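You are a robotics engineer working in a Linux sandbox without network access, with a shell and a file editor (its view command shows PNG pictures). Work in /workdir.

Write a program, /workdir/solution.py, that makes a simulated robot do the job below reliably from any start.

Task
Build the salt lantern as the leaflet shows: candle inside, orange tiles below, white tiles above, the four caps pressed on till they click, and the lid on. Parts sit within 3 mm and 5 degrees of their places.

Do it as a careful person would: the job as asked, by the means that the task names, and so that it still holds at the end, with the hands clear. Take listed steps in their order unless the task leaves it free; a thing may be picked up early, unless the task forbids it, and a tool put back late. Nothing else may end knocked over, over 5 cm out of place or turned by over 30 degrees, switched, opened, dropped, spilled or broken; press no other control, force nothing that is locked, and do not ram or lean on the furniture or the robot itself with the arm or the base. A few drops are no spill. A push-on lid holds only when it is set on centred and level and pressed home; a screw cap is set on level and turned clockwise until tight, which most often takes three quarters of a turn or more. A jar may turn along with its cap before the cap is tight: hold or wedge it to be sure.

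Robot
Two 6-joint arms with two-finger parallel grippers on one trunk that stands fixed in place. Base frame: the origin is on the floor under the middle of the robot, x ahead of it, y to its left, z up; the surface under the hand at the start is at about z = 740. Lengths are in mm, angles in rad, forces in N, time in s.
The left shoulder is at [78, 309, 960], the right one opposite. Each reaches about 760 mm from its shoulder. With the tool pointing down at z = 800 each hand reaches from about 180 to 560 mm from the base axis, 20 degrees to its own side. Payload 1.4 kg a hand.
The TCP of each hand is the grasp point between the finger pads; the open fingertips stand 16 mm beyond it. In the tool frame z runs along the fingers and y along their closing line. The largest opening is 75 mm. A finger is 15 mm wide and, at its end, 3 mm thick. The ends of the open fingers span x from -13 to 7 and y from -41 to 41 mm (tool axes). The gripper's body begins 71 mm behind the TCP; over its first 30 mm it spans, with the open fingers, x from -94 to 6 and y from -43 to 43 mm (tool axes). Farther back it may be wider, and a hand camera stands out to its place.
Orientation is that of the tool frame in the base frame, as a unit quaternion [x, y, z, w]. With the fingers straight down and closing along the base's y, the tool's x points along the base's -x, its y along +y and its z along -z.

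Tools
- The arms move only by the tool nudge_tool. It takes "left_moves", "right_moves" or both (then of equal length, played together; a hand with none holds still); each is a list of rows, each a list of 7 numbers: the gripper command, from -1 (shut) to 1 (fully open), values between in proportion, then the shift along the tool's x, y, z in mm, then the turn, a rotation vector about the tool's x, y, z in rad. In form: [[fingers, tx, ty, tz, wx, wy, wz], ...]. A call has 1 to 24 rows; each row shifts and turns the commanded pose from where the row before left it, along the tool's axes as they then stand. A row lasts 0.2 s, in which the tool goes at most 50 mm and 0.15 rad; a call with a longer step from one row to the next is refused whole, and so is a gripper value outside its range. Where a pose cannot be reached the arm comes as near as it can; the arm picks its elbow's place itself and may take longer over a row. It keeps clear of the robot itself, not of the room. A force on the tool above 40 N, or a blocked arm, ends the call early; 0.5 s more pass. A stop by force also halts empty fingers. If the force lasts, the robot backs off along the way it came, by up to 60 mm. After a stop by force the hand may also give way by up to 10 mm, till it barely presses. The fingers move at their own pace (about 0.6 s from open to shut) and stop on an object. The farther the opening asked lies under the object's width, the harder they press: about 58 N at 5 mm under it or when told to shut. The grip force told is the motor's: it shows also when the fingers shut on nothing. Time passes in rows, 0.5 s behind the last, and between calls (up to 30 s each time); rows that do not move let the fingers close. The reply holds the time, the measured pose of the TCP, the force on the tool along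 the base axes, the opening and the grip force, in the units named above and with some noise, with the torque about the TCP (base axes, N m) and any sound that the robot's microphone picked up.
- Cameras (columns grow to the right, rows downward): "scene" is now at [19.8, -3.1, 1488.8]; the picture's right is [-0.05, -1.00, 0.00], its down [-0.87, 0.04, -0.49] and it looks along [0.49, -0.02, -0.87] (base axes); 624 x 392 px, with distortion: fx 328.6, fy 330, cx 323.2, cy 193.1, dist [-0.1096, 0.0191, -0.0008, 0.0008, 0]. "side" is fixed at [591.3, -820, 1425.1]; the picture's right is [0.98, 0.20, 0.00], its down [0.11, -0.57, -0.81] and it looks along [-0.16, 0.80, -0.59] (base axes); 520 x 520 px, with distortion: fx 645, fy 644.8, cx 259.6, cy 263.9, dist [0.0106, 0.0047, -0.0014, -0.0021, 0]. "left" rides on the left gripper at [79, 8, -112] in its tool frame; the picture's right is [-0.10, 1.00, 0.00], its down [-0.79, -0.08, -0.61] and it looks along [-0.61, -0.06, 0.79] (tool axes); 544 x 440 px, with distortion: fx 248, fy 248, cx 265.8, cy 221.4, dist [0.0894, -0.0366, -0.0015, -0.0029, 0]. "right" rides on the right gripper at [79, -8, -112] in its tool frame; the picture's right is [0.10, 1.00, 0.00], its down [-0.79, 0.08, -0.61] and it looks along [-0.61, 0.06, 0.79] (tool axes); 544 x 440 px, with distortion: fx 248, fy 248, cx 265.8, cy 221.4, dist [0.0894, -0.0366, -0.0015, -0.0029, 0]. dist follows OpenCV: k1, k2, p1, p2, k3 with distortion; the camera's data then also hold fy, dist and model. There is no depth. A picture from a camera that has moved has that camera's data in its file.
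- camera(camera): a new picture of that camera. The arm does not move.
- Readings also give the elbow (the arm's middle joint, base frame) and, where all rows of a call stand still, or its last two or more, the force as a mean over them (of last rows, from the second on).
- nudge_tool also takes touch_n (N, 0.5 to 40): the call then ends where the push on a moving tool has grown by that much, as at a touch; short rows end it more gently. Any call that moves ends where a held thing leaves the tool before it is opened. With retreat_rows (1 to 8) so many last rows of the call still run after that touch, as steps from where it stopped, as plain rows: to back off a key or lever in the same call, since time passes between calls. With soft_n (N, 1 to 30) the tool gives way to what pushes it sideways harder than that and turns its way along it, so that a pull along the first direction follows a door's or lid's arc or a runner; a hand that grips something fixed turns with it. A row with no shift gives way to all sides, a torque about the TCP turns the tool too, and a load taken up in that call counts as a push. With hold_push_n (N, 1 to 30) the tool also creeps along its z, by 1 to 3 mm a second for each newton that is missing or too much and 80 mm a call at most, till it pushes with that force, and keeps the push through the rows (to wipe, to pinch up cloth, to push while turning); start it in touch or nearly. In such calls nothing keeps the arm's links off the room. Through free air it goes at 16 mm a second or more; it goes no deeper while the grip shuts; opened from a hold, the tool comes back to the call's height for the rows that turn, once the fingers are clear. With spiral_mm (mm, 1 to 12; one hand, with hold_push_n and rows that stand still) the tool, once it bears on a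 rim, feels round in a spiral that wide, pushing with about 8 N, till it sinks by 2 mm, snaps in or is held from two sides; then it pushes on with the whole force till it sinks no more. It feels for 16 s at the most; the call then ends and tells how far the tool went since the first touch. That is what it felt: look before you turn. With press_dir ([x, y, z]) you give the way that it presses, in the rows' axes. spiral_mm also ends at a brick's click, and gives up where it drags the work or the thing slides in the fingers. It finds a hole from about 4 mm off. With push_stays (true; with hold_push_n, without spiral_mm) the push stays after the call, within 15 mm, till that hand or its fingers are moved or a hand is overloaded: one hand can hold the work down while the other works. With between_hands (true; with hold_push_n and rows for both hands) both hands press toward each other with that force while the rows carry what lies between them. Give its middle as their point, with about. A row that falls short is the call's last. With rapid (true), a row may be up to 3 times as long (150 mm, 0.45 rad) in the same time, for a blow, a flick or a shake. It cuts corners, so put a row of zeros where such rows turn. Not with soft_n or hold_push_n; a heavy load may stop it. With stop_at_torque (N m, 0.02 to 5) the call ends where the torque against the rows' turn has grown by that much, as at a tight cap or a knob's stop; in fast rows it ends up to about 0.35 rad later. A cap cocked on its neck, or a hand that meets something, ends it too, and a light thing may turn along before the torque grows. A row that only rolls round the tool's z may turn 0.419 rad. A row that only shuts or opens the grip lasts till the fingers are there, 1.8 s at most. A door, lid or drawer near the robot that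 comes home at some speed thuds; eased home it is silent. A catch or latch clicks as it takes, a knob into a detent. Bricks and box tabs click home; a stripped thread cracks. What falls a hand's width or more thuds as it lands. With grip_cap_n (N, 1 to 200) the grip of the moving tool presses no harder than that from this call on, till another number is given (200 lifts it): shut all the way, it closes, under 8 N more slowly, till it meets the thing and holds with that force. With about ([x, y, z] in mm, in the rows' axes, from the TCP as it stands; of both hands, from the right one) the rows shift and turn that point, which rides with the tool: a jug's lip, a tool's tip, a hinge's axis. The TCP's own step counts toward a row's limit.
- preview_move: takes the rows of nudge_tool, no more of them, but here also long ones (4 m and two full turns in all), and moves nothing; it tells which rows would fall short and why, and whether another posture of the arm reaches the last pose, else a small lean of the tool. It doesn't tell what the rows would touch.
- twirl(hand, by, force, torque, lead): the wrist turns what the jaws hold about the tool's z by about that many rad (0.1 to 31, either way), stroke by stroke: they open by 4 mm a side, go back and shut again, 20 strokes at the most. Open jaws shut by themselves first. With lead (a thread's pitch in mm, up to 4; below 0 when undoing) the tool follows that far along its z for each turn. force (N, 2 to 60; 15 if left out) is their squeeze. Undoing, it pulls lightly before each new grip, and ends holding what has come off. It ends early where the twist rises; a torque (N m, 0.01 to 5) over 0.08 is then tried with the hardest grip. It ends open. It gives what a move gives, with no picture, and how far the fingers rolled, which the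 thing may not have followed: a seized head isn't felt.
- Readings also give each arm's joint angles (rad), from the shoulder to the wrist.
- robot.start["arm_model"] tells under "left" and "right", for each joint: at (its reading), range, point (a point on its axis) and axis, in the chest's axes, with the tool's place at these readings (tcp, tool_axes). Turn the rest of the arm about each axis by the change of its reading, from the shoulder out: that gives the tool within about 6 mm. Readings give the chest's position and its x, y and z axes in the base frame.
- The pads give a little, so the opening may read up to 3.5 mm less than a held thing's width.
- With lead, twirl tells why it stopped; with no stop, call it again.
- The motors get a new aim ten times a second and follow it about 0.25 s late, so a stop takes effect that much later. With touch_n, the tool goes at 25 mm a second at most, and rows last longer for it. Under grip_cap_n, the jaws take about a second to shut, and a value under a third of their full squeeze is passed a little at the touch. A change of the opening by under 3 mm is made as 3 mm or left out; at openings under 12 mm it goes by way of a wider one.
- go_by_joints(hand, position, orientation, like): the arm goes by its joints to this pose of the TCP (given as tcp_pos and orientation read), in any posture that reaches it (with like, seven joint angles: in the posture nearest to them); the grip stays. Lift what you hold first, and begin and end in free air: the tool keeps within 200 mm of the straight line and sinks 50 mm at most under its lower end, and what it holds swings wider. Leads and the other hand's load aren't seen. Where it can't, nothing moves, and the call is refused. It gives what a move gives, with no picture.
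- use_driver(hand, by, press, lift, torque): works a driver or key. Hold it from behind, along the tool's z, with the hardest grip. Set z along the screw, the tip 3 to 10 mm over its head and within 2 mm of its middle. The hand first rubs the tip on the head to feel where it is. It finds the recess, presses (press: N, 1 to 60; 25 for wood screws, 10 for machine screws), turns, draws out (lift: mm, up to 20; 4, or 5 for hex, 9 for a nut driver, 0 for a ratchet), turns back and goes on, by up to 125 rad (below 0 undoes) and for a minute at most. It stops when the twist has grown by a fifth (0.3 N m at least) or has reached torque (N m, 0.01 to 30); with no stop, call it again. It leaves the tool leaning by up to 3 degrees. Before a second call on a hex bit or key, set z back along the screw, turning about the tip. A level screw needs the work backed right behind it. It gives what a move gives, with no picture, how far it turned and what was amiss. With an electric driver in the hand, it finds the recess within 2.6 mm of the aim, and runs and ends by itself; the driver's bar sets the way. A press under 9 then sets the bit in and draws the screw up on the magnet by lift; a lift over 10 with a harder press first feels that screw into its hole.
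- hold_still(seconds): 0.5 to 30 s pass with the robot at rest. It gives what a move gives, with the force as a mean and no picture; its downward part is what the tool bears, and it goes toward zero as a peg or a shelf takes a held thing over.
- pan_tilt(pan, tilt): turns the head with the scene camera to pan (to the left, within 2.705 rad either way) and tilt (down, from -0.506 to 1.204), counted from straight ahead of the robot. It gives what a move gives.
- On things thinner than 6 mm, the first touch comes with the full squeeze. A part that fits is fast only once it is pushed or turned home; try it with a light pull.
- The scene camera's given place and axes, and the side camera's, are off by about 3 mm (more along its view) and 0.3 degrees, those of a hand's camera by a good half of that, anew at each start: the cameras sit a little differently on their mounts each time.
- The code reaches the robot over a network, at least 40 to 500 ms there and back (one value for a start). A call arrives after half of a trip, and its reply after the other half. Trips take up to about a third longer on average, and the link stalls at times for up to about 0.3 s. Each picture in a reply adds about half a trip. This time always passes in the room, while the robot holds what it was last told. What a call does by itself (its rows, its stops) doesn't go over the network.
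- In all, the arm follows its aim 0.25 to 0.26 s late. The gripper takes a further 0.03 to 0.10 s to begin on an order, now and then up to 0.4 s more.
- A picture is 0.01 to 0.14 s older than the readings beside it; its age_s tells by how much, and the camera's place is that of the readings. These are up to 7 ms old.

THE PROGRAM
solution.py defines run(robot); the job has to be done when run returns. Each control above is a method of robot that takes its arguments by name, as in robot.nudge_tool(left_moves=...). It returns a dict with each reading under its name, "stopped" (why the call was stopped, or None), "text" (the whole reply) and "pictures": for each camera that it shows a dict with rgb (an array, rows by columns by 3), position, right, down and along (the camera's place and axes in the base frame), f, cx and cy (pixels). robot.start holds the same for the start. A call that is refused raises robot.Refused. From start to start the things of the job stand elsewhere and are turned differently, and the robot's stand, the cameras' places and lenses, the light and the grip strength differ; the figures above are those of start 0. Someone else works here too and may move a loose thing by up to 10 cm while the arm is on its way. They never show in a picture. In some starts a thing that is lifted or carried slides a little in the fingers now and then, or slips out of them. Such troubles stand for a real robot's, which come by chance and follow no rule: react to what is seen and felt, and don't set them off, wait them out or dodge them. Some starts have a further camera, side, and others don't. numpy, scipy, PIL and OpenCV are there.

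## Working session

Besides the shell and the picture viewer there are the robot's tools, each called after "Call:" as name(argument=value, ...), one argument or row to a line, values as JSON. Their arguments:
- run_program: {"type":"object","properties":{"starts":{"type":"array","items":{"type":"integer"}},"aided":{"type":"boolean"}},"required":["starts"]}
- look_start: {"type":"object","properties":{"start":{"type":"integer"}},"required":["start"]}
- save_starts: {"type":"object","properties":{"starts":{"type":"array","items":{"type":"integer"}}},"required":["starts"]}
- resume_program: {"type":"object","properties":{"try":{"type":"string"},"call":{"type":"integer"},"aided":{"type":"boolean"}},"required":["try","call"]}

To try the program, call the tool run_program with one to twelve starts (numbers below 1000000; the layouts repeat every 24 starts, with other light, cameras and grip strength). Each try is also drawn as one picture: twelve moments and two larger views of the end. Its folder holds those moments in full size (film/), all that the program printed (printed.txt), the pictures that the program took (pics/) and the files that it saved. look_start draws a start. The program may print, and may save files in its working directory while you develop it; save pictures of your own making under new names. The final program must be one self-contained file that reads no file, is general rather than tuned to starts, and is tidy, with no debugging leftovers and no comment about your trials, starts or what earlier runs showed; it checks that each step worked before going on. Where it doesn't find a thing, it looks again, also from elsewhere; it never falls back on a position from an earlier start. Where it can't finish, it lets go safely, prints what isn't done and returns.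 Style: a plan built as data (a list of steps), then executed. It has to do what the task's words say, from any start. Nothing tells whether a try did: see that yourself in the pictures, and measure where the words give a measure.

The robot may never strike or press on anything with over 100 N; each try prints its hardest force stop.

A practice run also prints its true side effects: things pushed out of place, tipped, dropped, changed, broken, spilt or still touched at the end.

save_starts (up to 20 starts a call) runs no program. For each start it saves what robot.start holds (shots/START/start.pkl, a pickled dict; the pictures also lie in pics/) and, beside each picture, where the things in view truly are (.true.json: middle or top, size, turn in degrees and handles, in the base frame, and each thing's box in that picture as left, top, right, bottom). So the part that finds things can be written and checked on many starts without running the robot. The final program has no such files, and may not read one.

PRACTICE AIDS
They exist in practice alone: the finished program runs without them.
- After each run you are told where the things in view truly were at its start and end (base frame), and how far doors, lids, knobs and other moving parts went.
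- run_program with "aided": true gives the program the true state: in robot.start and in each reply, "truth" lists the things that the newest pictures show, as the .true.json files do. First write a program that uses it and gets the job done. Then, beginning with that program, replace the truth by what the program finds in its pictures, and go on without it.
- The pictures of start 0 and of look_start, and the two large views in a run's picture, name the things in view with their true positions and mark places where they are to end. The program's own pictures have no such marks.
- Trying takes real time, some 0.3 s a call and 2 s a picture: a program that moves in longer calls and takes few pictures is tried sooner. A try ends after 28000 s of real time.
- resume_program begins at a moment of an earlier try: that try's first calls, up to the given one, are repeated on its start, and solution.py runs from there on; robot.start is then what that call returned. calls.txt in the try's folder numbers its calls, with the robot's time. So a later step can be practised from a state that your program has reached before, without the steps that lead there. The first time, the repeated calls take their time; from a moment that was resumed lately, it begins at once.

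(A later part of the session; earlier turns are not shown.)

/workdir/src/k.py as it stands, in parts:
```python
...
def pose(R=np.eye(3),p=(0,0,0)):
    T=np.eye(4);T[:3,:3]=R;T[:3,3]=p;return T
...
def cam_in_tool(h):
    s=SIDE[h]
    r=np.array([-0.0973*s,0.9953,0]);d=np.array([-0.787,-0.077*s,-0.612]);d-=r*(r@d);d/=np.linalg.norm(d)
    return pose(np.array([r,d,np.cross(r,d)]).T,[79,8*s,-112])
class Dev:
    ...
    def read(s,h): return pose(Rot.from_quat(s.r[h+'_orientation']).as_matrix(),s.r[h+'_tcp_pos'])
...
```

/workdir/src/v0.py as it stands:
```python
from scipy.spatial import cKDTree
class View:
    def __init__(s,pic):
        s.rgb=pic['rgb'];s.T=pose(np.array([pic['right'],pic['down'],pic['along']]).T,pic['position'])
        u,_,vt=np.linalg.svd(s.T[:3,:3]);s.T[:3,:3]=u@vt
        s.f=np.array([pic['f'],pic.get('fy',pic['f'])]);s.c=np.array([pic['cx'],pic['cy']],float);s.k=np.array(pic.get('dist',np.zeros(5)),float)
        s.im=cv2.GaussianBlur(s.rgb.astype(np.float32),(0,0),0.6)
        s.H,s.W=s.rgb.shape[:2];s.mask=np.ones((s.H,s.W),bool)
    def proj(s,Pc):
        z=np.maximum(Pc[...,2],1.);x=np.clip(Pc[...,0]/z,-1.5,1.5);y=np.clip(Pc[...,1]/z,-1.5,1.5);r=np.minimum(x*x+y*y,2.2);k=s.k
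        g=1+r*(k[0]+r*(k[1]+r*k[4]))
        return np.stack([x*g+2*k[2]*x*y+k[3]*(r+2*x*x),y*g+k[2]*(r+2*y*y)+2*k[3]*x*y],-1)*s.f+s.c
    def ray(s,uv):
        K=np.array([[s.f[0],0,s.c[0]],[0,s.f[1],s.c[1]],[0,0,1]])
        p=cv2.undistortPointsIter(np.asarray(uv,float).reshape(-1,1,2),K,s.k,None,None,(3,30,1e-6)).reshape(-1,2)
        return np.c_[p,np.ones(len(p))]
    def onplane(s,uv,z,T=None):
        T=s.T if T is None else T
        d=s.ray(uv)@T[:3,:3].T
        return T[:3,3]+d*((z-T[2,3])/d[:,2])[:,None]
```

View /workdir/tmp/a.png

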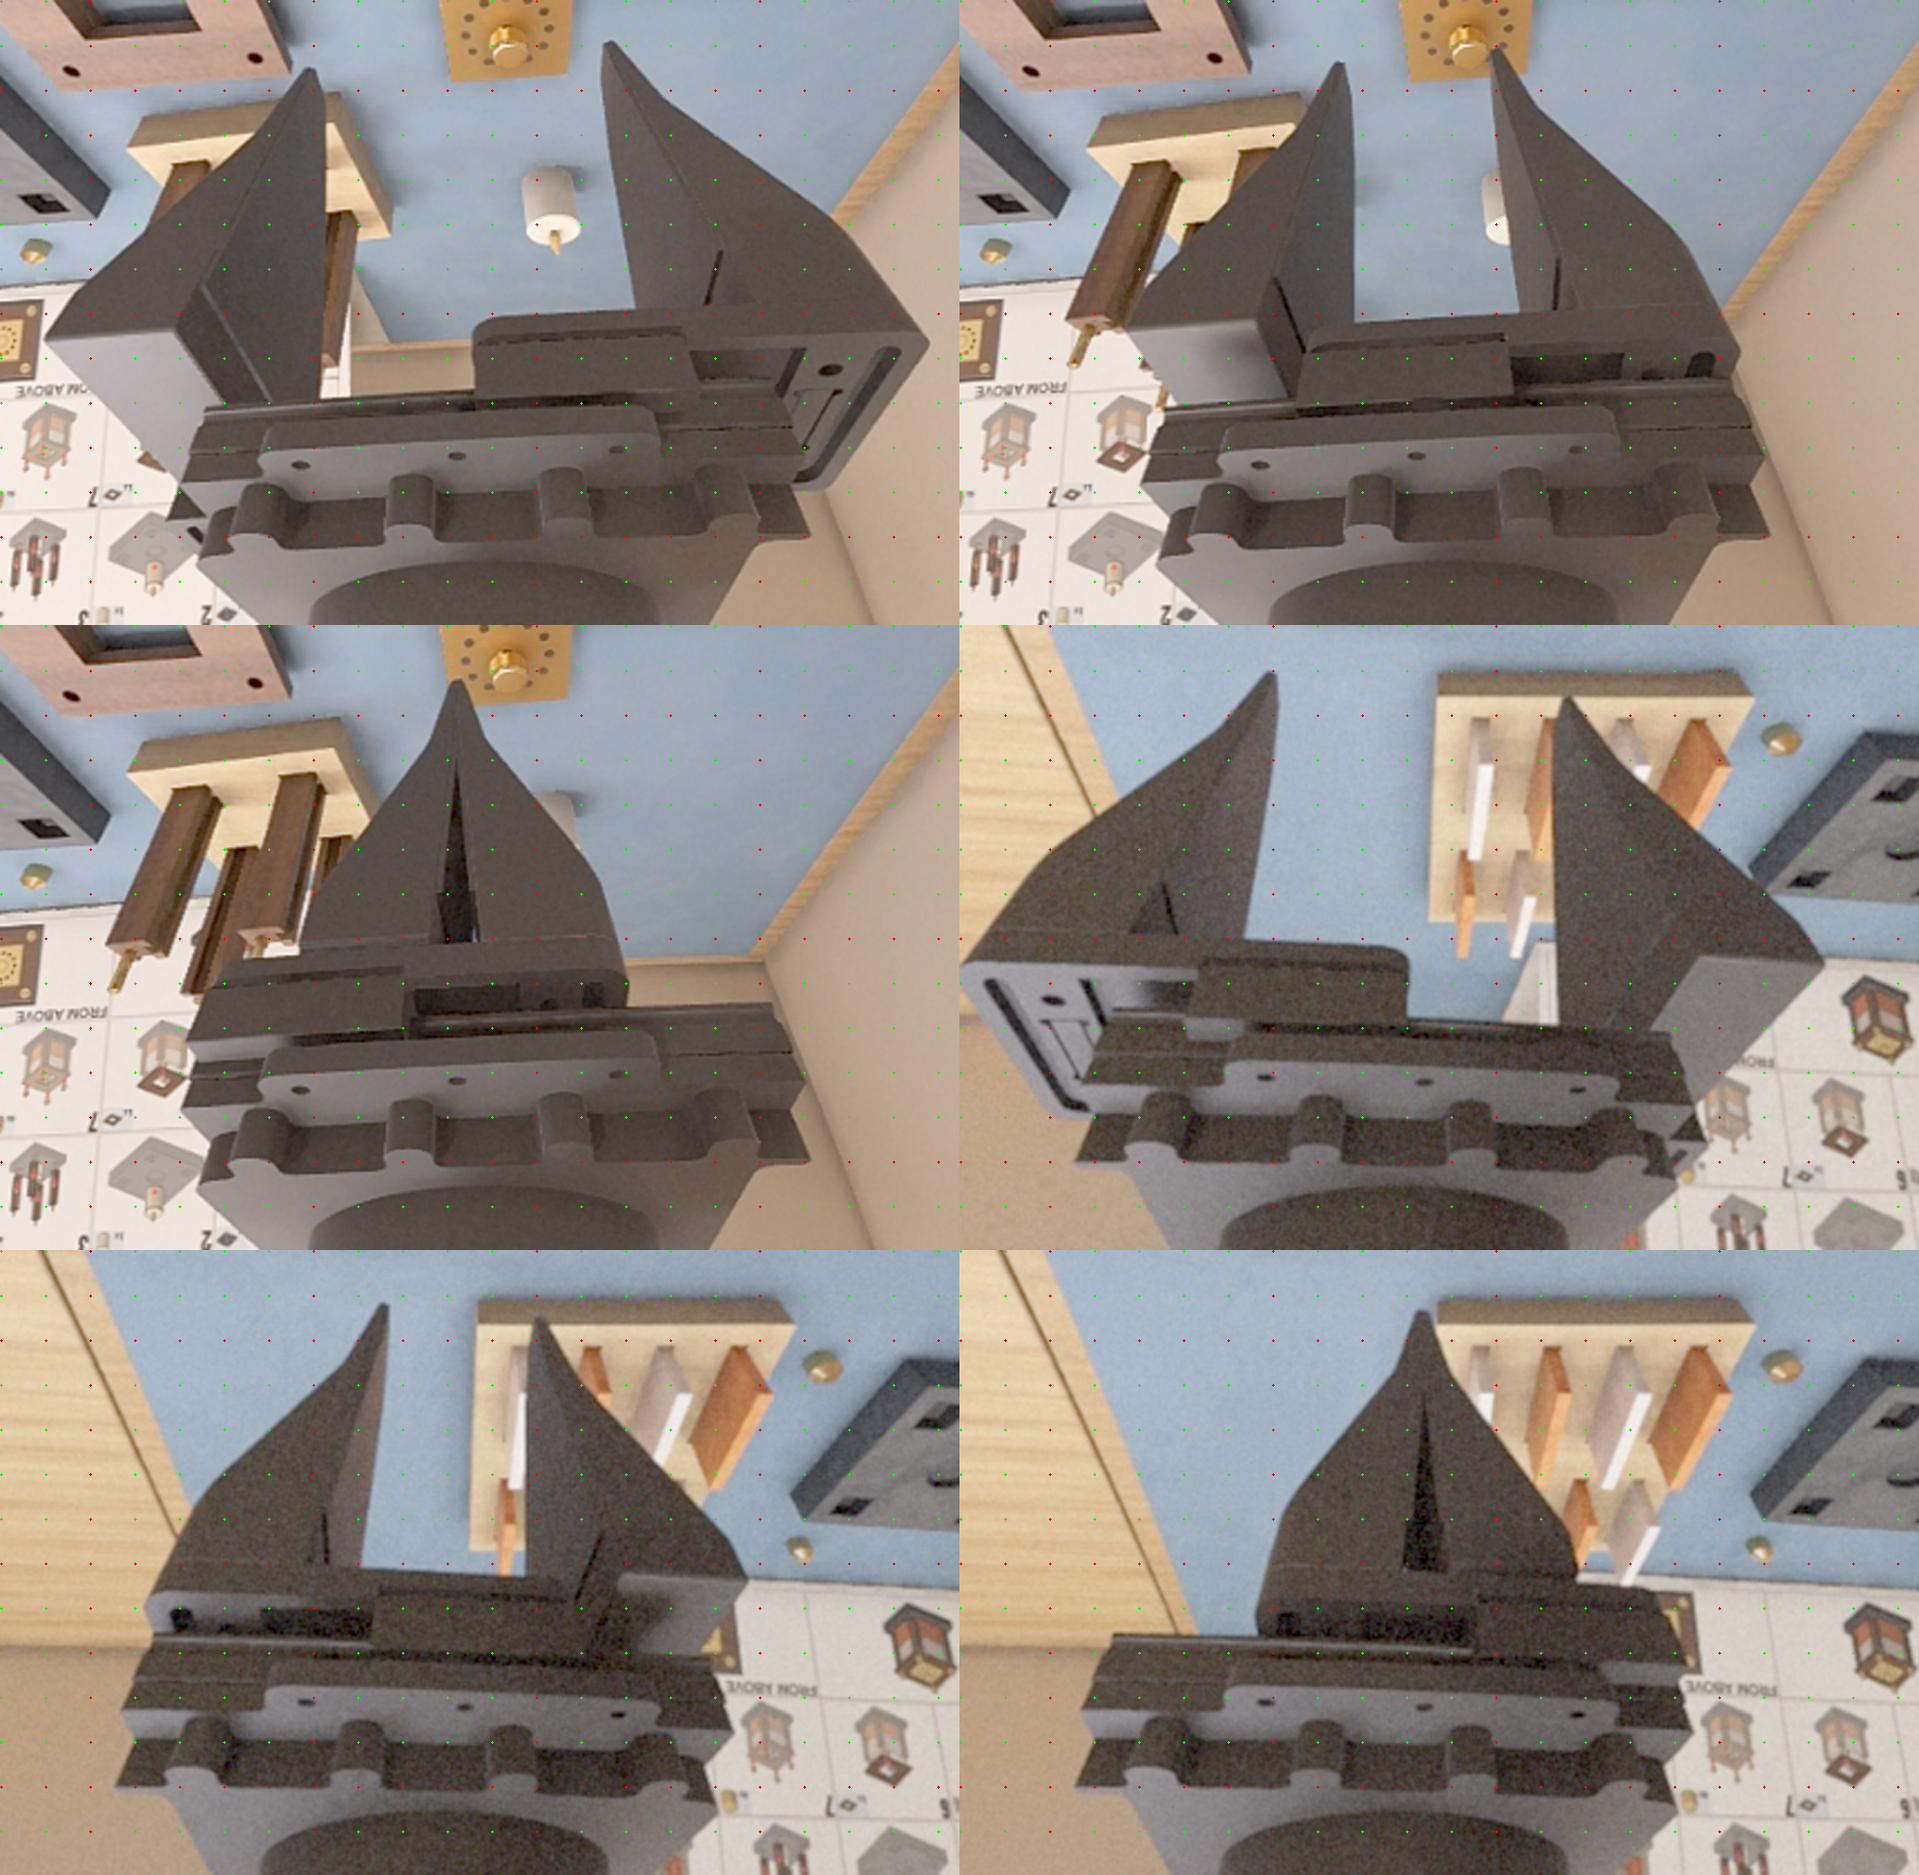

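```bash
cd /workdir; python3 - <<'E'
import sys;sys.path.insert(0,'src');sys.path.insert(0,'tmp')
exec(open('src/k.py').read());exec(open('src/v0.py').read())
np.set_printoptions(precision=1,suppress=True)
S=pickle.load(open(f'shots/0/start.pkl','rb'));v=View(S['pictures']['left'])
X={'left':pose(cam_in_tool('left')[:3,:3],[80,9.3,-111.5]),'right':pose(cam_in_tool('right')[:3,:3],[79.5,-7,-112.3])}
def px(p):
    x,y=np.array(p)/.9853;i=int(x//989)+2*int(y//644);return i,[60+(x%989)/2.3-.5,160+(y%644)/2.3-.5]
W=[74.9,38.2,0]*2
def tri(name,sg,ps):
    A=np.zeros((3,3));b=np.zeros(3);rs=[]
    for p in ps:
        i,u=px(p);T=X['left' if i<3 else 'right'];d=T[:3,:3]@v.ray([u])[0];d/=np.linalg.norm(d);o=T[:3,3]-[0,sg*W[i]/2,0];M=np.eye(3)-np.outer(d,d);A+=M;b+=M@o;rs.append((M,o))
    P=np.linalg.solve(A,b);print(name,P,np.array([np.linalg.norm(M@(P-o)) for M,o in rs]))
def ony(name,p,y):
    i,u=px(p);T=X['left' if i<3 else 'right'];d=T[:3,:3]@v.ray([u])[0];o=T[:3,3];print(name,o+d*(y-o[1])/d[1])
tri('tip in',1,[(614,43),(1515,52),(463,691)]);tri('tip in R',1,[(1587,710),(544,1338),(1444,1331)])
tri('-tip in',-1,[(318,69),(1365,64),(463,691)]);tri('-tip in R',-1,[(1296,683),(394,1325),(1444,1331)])
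tri('k1',1,[(677,103),(1563,115),(494,752)]);tri('k2',1,[(860,232),(1706,240),(609,890)]);tri('base',1,[(944,347),(1768,357),(637,995)])
tri('-base',-1,[(45,342),(1141,330)]);tri('-base in',-1,[(180,333),(1274,322)]);tri('-k2',-1,[(77,300),(1160,288),(322,905)]);tri('inner kink',1,[(733,254),(1583,262)]);tri('-inner kink',-1,[(206,292),(1295,283),(444,905)])
tri('bar',1,[(483,335),(1331,337),(218,990)])
ony('far tip',(611,65),37.5);ony('far tip-',(329,95),-37.5);
for p in[(332,150),(330,250),(325,398)]: ony('far',p,-37.5)
for p in[(314,80),(260,190),(206,292)]: ony('near',p,-37.5)
tri('rail',0,[(208,415),(1130,1024)]);tri('rail',0,[(788,400),(1695,1050)]);tri('rail2',0,[(820,545),(1700,1195)])
E
```

```text
tip in [10.2  1.5 13.4] [0.2 0.4 0.2]
tip in R [ 7.1  0.7 14.3] [0.2 0.2 0.2]
-tip in [ 9.3  1.4 15. ] [0.1 0.3 0.2]
-tip in R [ 7.   0.5 14.9] [0.1 0.2 0.1]
k1 [ 11.    8.3 -15.5] [0.4 0.8 0.4]
k2 [  9.5  24.8 -51.1] [0.5 0.4 0.9]
base [  9.3  24.9 -69.8] [0.3 0.4 0.1]
-base [  7.9 -24.5 -59.7] [0.2 0.2]
-base in [  7.1  -4.6 -59.4] [0.1 0.1]
-k2 [ 13.4 -19.7 -56. ] [1.  1.1 1. ]
inner kink [ 10.3   5.2 -54.2] [0.1 0.1]
-inner kink [ 10.6  -1.2 -54.7] [0.3 0.3 0.4]
bar [ 10.3 -32.6 -65.4] [0.2 0.7 0.5]
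far tip [ 6.7 37.5  9.4]
far tip- [ -2.4 -37.5  20.9]
far [-13.8 -37.5  10.6]
far [-29.5 -37.5 -11.8]
far [-49.  -37.5 -40.6]
near [  7.1 -37.5  13.5]
near [  9.8 -37.5 -31. ]
near [ 11.9 -37.5 -56.1]
rail [-41.3 -60.3 -47.6] [0.7 0.7]
rail [-63.1  73.7 -37.8] [0.9 0.9]
rail2 [-106.7   84.5  -54.7] [0.1 0.1]
```

```bash
cd /workdir && ls -la . src tmp runs start0 && cat src/k.py && cat src/v0.py
```

```text
.:
total 40
drwxr-xr-x  8 agent agent 4096 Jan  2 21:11 .
drwxr-xr-x 22 root  root  4096 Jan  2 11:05 ..
drwxr-xr-x  2 agent agent 4096 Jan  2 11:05 pics
drwxr-xr-x  6 agent agent 4096 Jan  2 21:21 runs
drwxr-xr-x 26 agent agent 4096 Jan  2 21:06 shots
-rw-r--r--  1 agent agent 5737 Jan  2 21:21 solution.py
drwxr-xr-x  2 agent agent 4096 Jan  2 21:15 src
drwxr-xr-x  3 agent agent 4096 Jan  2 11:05 start0
drwxr-xr-x  2 agent agent 4096 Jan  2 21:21 tmp

runs:
total 24
drwxr-xr-x 6 agent agent 4096 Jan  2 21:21 .
drwxr-xr-x 8 agent agent 4096 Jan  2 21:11 ..
drwxr-xr-x 3 agent agent 4096 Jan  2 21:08 003_start4
drwxr-xr-x 4 agent agent 4096 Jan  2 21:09 004_start0
drwxr-xr-x 4 agent agent 4096 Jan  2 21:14 005_start0
drwxr-xr-x 4 agent agent 4096 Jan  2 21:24 006_start0

src:
total 16
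drwxr-xr-x 2 agent agent 4096 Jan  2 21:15 .
drwxr-xr-x 8 agent agent 4096 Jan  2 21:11 ..
-rw-r--r-- 1 agent agent 3560 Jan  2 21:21 k.py
-rw-r--r-- 1 agent agent 1181 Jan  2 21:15 v0.py

start0:
total 12
drwxr-xr-x 3 agent agent 4096 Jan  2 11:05 .
drwxr-xr-x 8 agent agent 4096 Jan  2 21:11 ..
drwxr-xr-x 2 agent agent 4096 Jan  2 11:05 pics

tmp:
total 387208
drwxr-xr-x 2 agent agent      4096 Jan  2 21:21 .
drwxr-xr-x 8 agent agent      4096 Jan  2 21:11 ..
-rw-r--r-- 1 agent agent 127123734 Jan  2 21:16 V.pkl
-rw-r--r-- 1 agent agent 127126823 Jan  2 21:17 V2.pkl
-rw-r--r-- 1 agent agent 127126920 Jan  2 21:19 V3.pkl
-rw-r--r-- 1 agent agent   4460088 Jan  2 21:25 a.png
-rw-r--r-- 1 agent agent   6297701 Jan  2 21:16 b.png
-rw-r--r-- 1 agent agent      8683 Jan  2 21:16 ba.py
-rw-r--r-- 1 agent agent      3402 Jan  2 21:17 ba2.py
-rw-r--r-- 1 agent agent      1076 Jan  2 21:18 ba3.py
-rw-r--r-- 1 agent agent   4290037 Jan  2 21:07 c.png
-rw-r--r-- 1 agent agent      1305 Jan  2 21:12 exp2.py
-rw-r--r-- 1 agent agent      2177 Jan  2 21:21 exp3.py
-rw-r--r-- 1 agent agent      1435 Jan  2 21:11 kin0.py
-rw-r--r-- 1 agent agent       742 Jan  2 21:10 mont.py
-rw-r--r-- 1 agent agent       523 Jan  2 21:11 t.py
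-rw-r--r-- 1 agent agent       629 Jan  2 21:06 truth.py
import numpy as np, cv2, pickle, time
from scipy.spatial.transform import Rotation as Rot
UP=np.array([0,0,1.])
def rotv(v): return cv2.Rodrigues(np.asarray(v,float).reshape(3,1))[0]
def logr(R): return Rot.from_matrix(R).as_rotvec()
def rx(a): c,s=np.cos(a),np.sin(a); return np.array([[1,0,0],[0,c,-s],[0,s,c]])
def ry(a): c,s=np.cos(a),np.sin(a); return np.array([[c,0,s],[0,1,0],[-s,0,c]])
def rz(a): c,s=np.cos(a),np.sin(a); return np.array([[c,-s,0],[s,c,0],[0,0,1.]])
def pose(R=np.eye(3),p=(0,0,0)):
    T=np.eye(4);T[:3,:3]=R;T[:3,3]=p;return T
def inv(T):
    return pose(T[:3,:3].T,-T[:3,:3].T@T[:3,3])
def app(T,P): return np.asarray(P,float)@T[:3,:3].T+T[:3,3]
D0=np.diag([-1.,1,-1])
def down(head,tilt): return rz(np.radians(head))@ry(-np.radians(tilt))@D0
SIDE={'left':1,'right':-1}
LO=np.array([-2.583,-1.535,0.035,-1.535,0.035,-2.059]);HI=np.array([3.019,2.059,3.054,1.535,3.106,2.059])
def ik(h,T):
    s=SIDE[h];R=T[:3,:3]
    W=T[:3,3]-R@[44,0,166.3]-[60,300*s,960]
    phi=np.arctan2(W[1],W[0]);M=rz(-phi)@R@D0
    a=-np.arcsin(np.clip(M[1,2],-1,1));be=np.arctan2(M[0,2],M[2,2]);b=np.arctan2(M[1,0],M[1,1])
    r=np.hypot(W[0],W[1])-20+74*np.sin(be);z=W[2]+74*np.cos(be)
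    l1,l2=264,np.hypot(245,60);d=np.hypot(r,z)
    c=(d*d-l1*l1-l2*l2)/(2*l1*l2)
    if abs(c)>1: return None
    e=np.arccos(c)
    q2=np.arctan2(r,z)-np.arctan2(l2*np.sin(e),l1+l2*c)
    q4=e+np.arctan2(60,245)
    return np.array([-s*phi,q2,q4,be+np.pi-q2-q4,np.pi/2+s*a,s*b])
def margin(h,T):
    q=ik(h,T)
    if q is None: return -1
    return min((q-LO).min(),(HI-q).min(),q[2]-0.24)
def cam_in_tool(h):
    s=SIDE[h]
    r=np.array([-0.0973*s,0.9953,0]);d=np.array([-0.787,-0.077*s,-0.612]);d-=r*(r@d);d/=np.linalg.norm(d)
    return pose(np.array([r,d,np.cross(r,d)]).T,[79,8*s,-112])
class Dev:
    def __init__(s,robot):
        s.robot=robot;s.r=robot.start;s.log=[]
        s.cmd={h:s.read(h) for h in SIDE}; s.g={h:1 for h in SIDE}
    def read(s,h): return pose(Rot.from_quat(s.r[h+'_orientation']).as_matrix(),s.r[h+'_tcp_pos'])
    def call(s,name,**kw):
        r=getattr(s.robot,name)(**kw);s.log.append((name,kw,r))
        if 'left_tcp_pos' in r: s.r=r
        ex=[l for l in r['text'].split('\n') if not l.startswith(('left_','right_','chest','head','clock','taken')) and 'joints allow' not in l]
        if ex or r['stopped']: print('   !!',r['stopped'],ex)
        return r
    def go(s,h,T,g=None,step=30,still=2,quiet=False,**kw):
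        if g is not None: s.g[h]=g
        T0=s.cmd[h];d=T[:3,3]-T0[:3,3];w=logr(T0[:3,:3].T@T[:3,:3])
        n=int(max(1,np.ceil(np.linalg.norm(d)/step),np.ceil(np.linalg.norm(w)/0.13)))
        rows=[[s.g[h]]+list((T0[:3,:3]@rotv(w*i/n)).T@d/n)+list(w/n) for i in range(n)]+[[s.g[h]]+[0]*6]*still
        rows=[[float(x) for x in r] for r in rows]
        for i in range(0,len(rows),24): r=s.call('nudge_tool',**{h+'_moves':rows[i:i+24]},**kw)
        s.cmd[h]=T.copy();M=s.read(h)
        if not quiet: print(h,'go',np.round(T[:3,3],1),'m%.2f'%margin(h,T),'err',np.round(M[:3,3]-T[:3,3],1),np.round(np.degrees(logr(M[:3,:3]@T[:3,:3].T)),2),r[h+'_ft_force'],r[h+'_gripper_width'],r['clock'])
        return r
    def cam(s,c): return s.call('camera',camera=c)
    def save(s): pickle.dump([('start',{},s.robot.start)]+s.log,open('log.pkl','wb'))
def fk(h,q):
    s=SIDE[h];be=q[1]+q[2]+q[3]-np.pi;A=rz(-s*q[0])
    W=np.array([20,0,0])+ry(q[1])@[0,0,264]+ry(q[1]+q[2]-np.pi/2)@[245,0,60]+ry(be)@[0,0,-74]
    R=A@ry(be)@rx(s*(q[4]-np.pi/2))@rz(s*q[5])@D0
    return pose(R,A@W+[60,300*s,960]+R@[44,0,166.3])
from scipy.spatial import cKDTree
class View:
    def __init__(s,pic):
        s.rgb=pic['rgb'];s.T=pose(np.array([pic['right'],pic['down'],pic['along']]).T,pic['position'])
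        u,_,vt=np.linalg.svd(s.T[:3,:3]);s.T[:3,:3]=u@vt
        s.f=np.array([pic['f'],pic.get('fy',pic['f'])]);s.c=np.array([pic['cx'],pic['cy']],float);s.k=np.array(pic.get('dist',np.zeros(5)),float)
        s.im=cv2.GaussianBlur(s.rgb.astype(np.float32),(0,0),0.6)
        s.H,s.W=s.rgb.shape[:2];s.mask=np.ones((s.H,s.W),bool)
    def proj(s,Pc):
        z=np.maximum(Pc[...,2],1.);x=np.clip(Pc[...,0]/z,-1.5,1.5);y=np.clip(Pc[...,1]/z,-1.5,1.5);r=np.minimum(x*x+y*y,2.2);k=s.k
        g=1+r*(k[0]+r*(k[1]+r*k[4]))
        return np.stack([x*g+2*k[2]*x*y+k[3]*(r+2*x*x),y*g+k[2]*(r+2*y*y)+2*k[3]*x*y],-1)*s.f+s.c
    def ray(s,uv):
        K=np.array([[s.f[0],0,s.c[0]],[0,s.f[1],s.c[1]],[0,0,1]])
        p=cv2.undistortPointsIter(np.asarray(uv,float).reshape(-1,1,2),K,s.k,None,None,(3,30,1e-6)).reshape(-1,2)
        return np.c_[p,np.ones(len(p))]
    def onplane(s,uv,z,T=None):
        T=s.T if T is None else T
        d=s.ray(uv)@T[:3,:3].T
        return T[:3,3]+d*((z-T[2,3])/d[:,2])[:,None]
```

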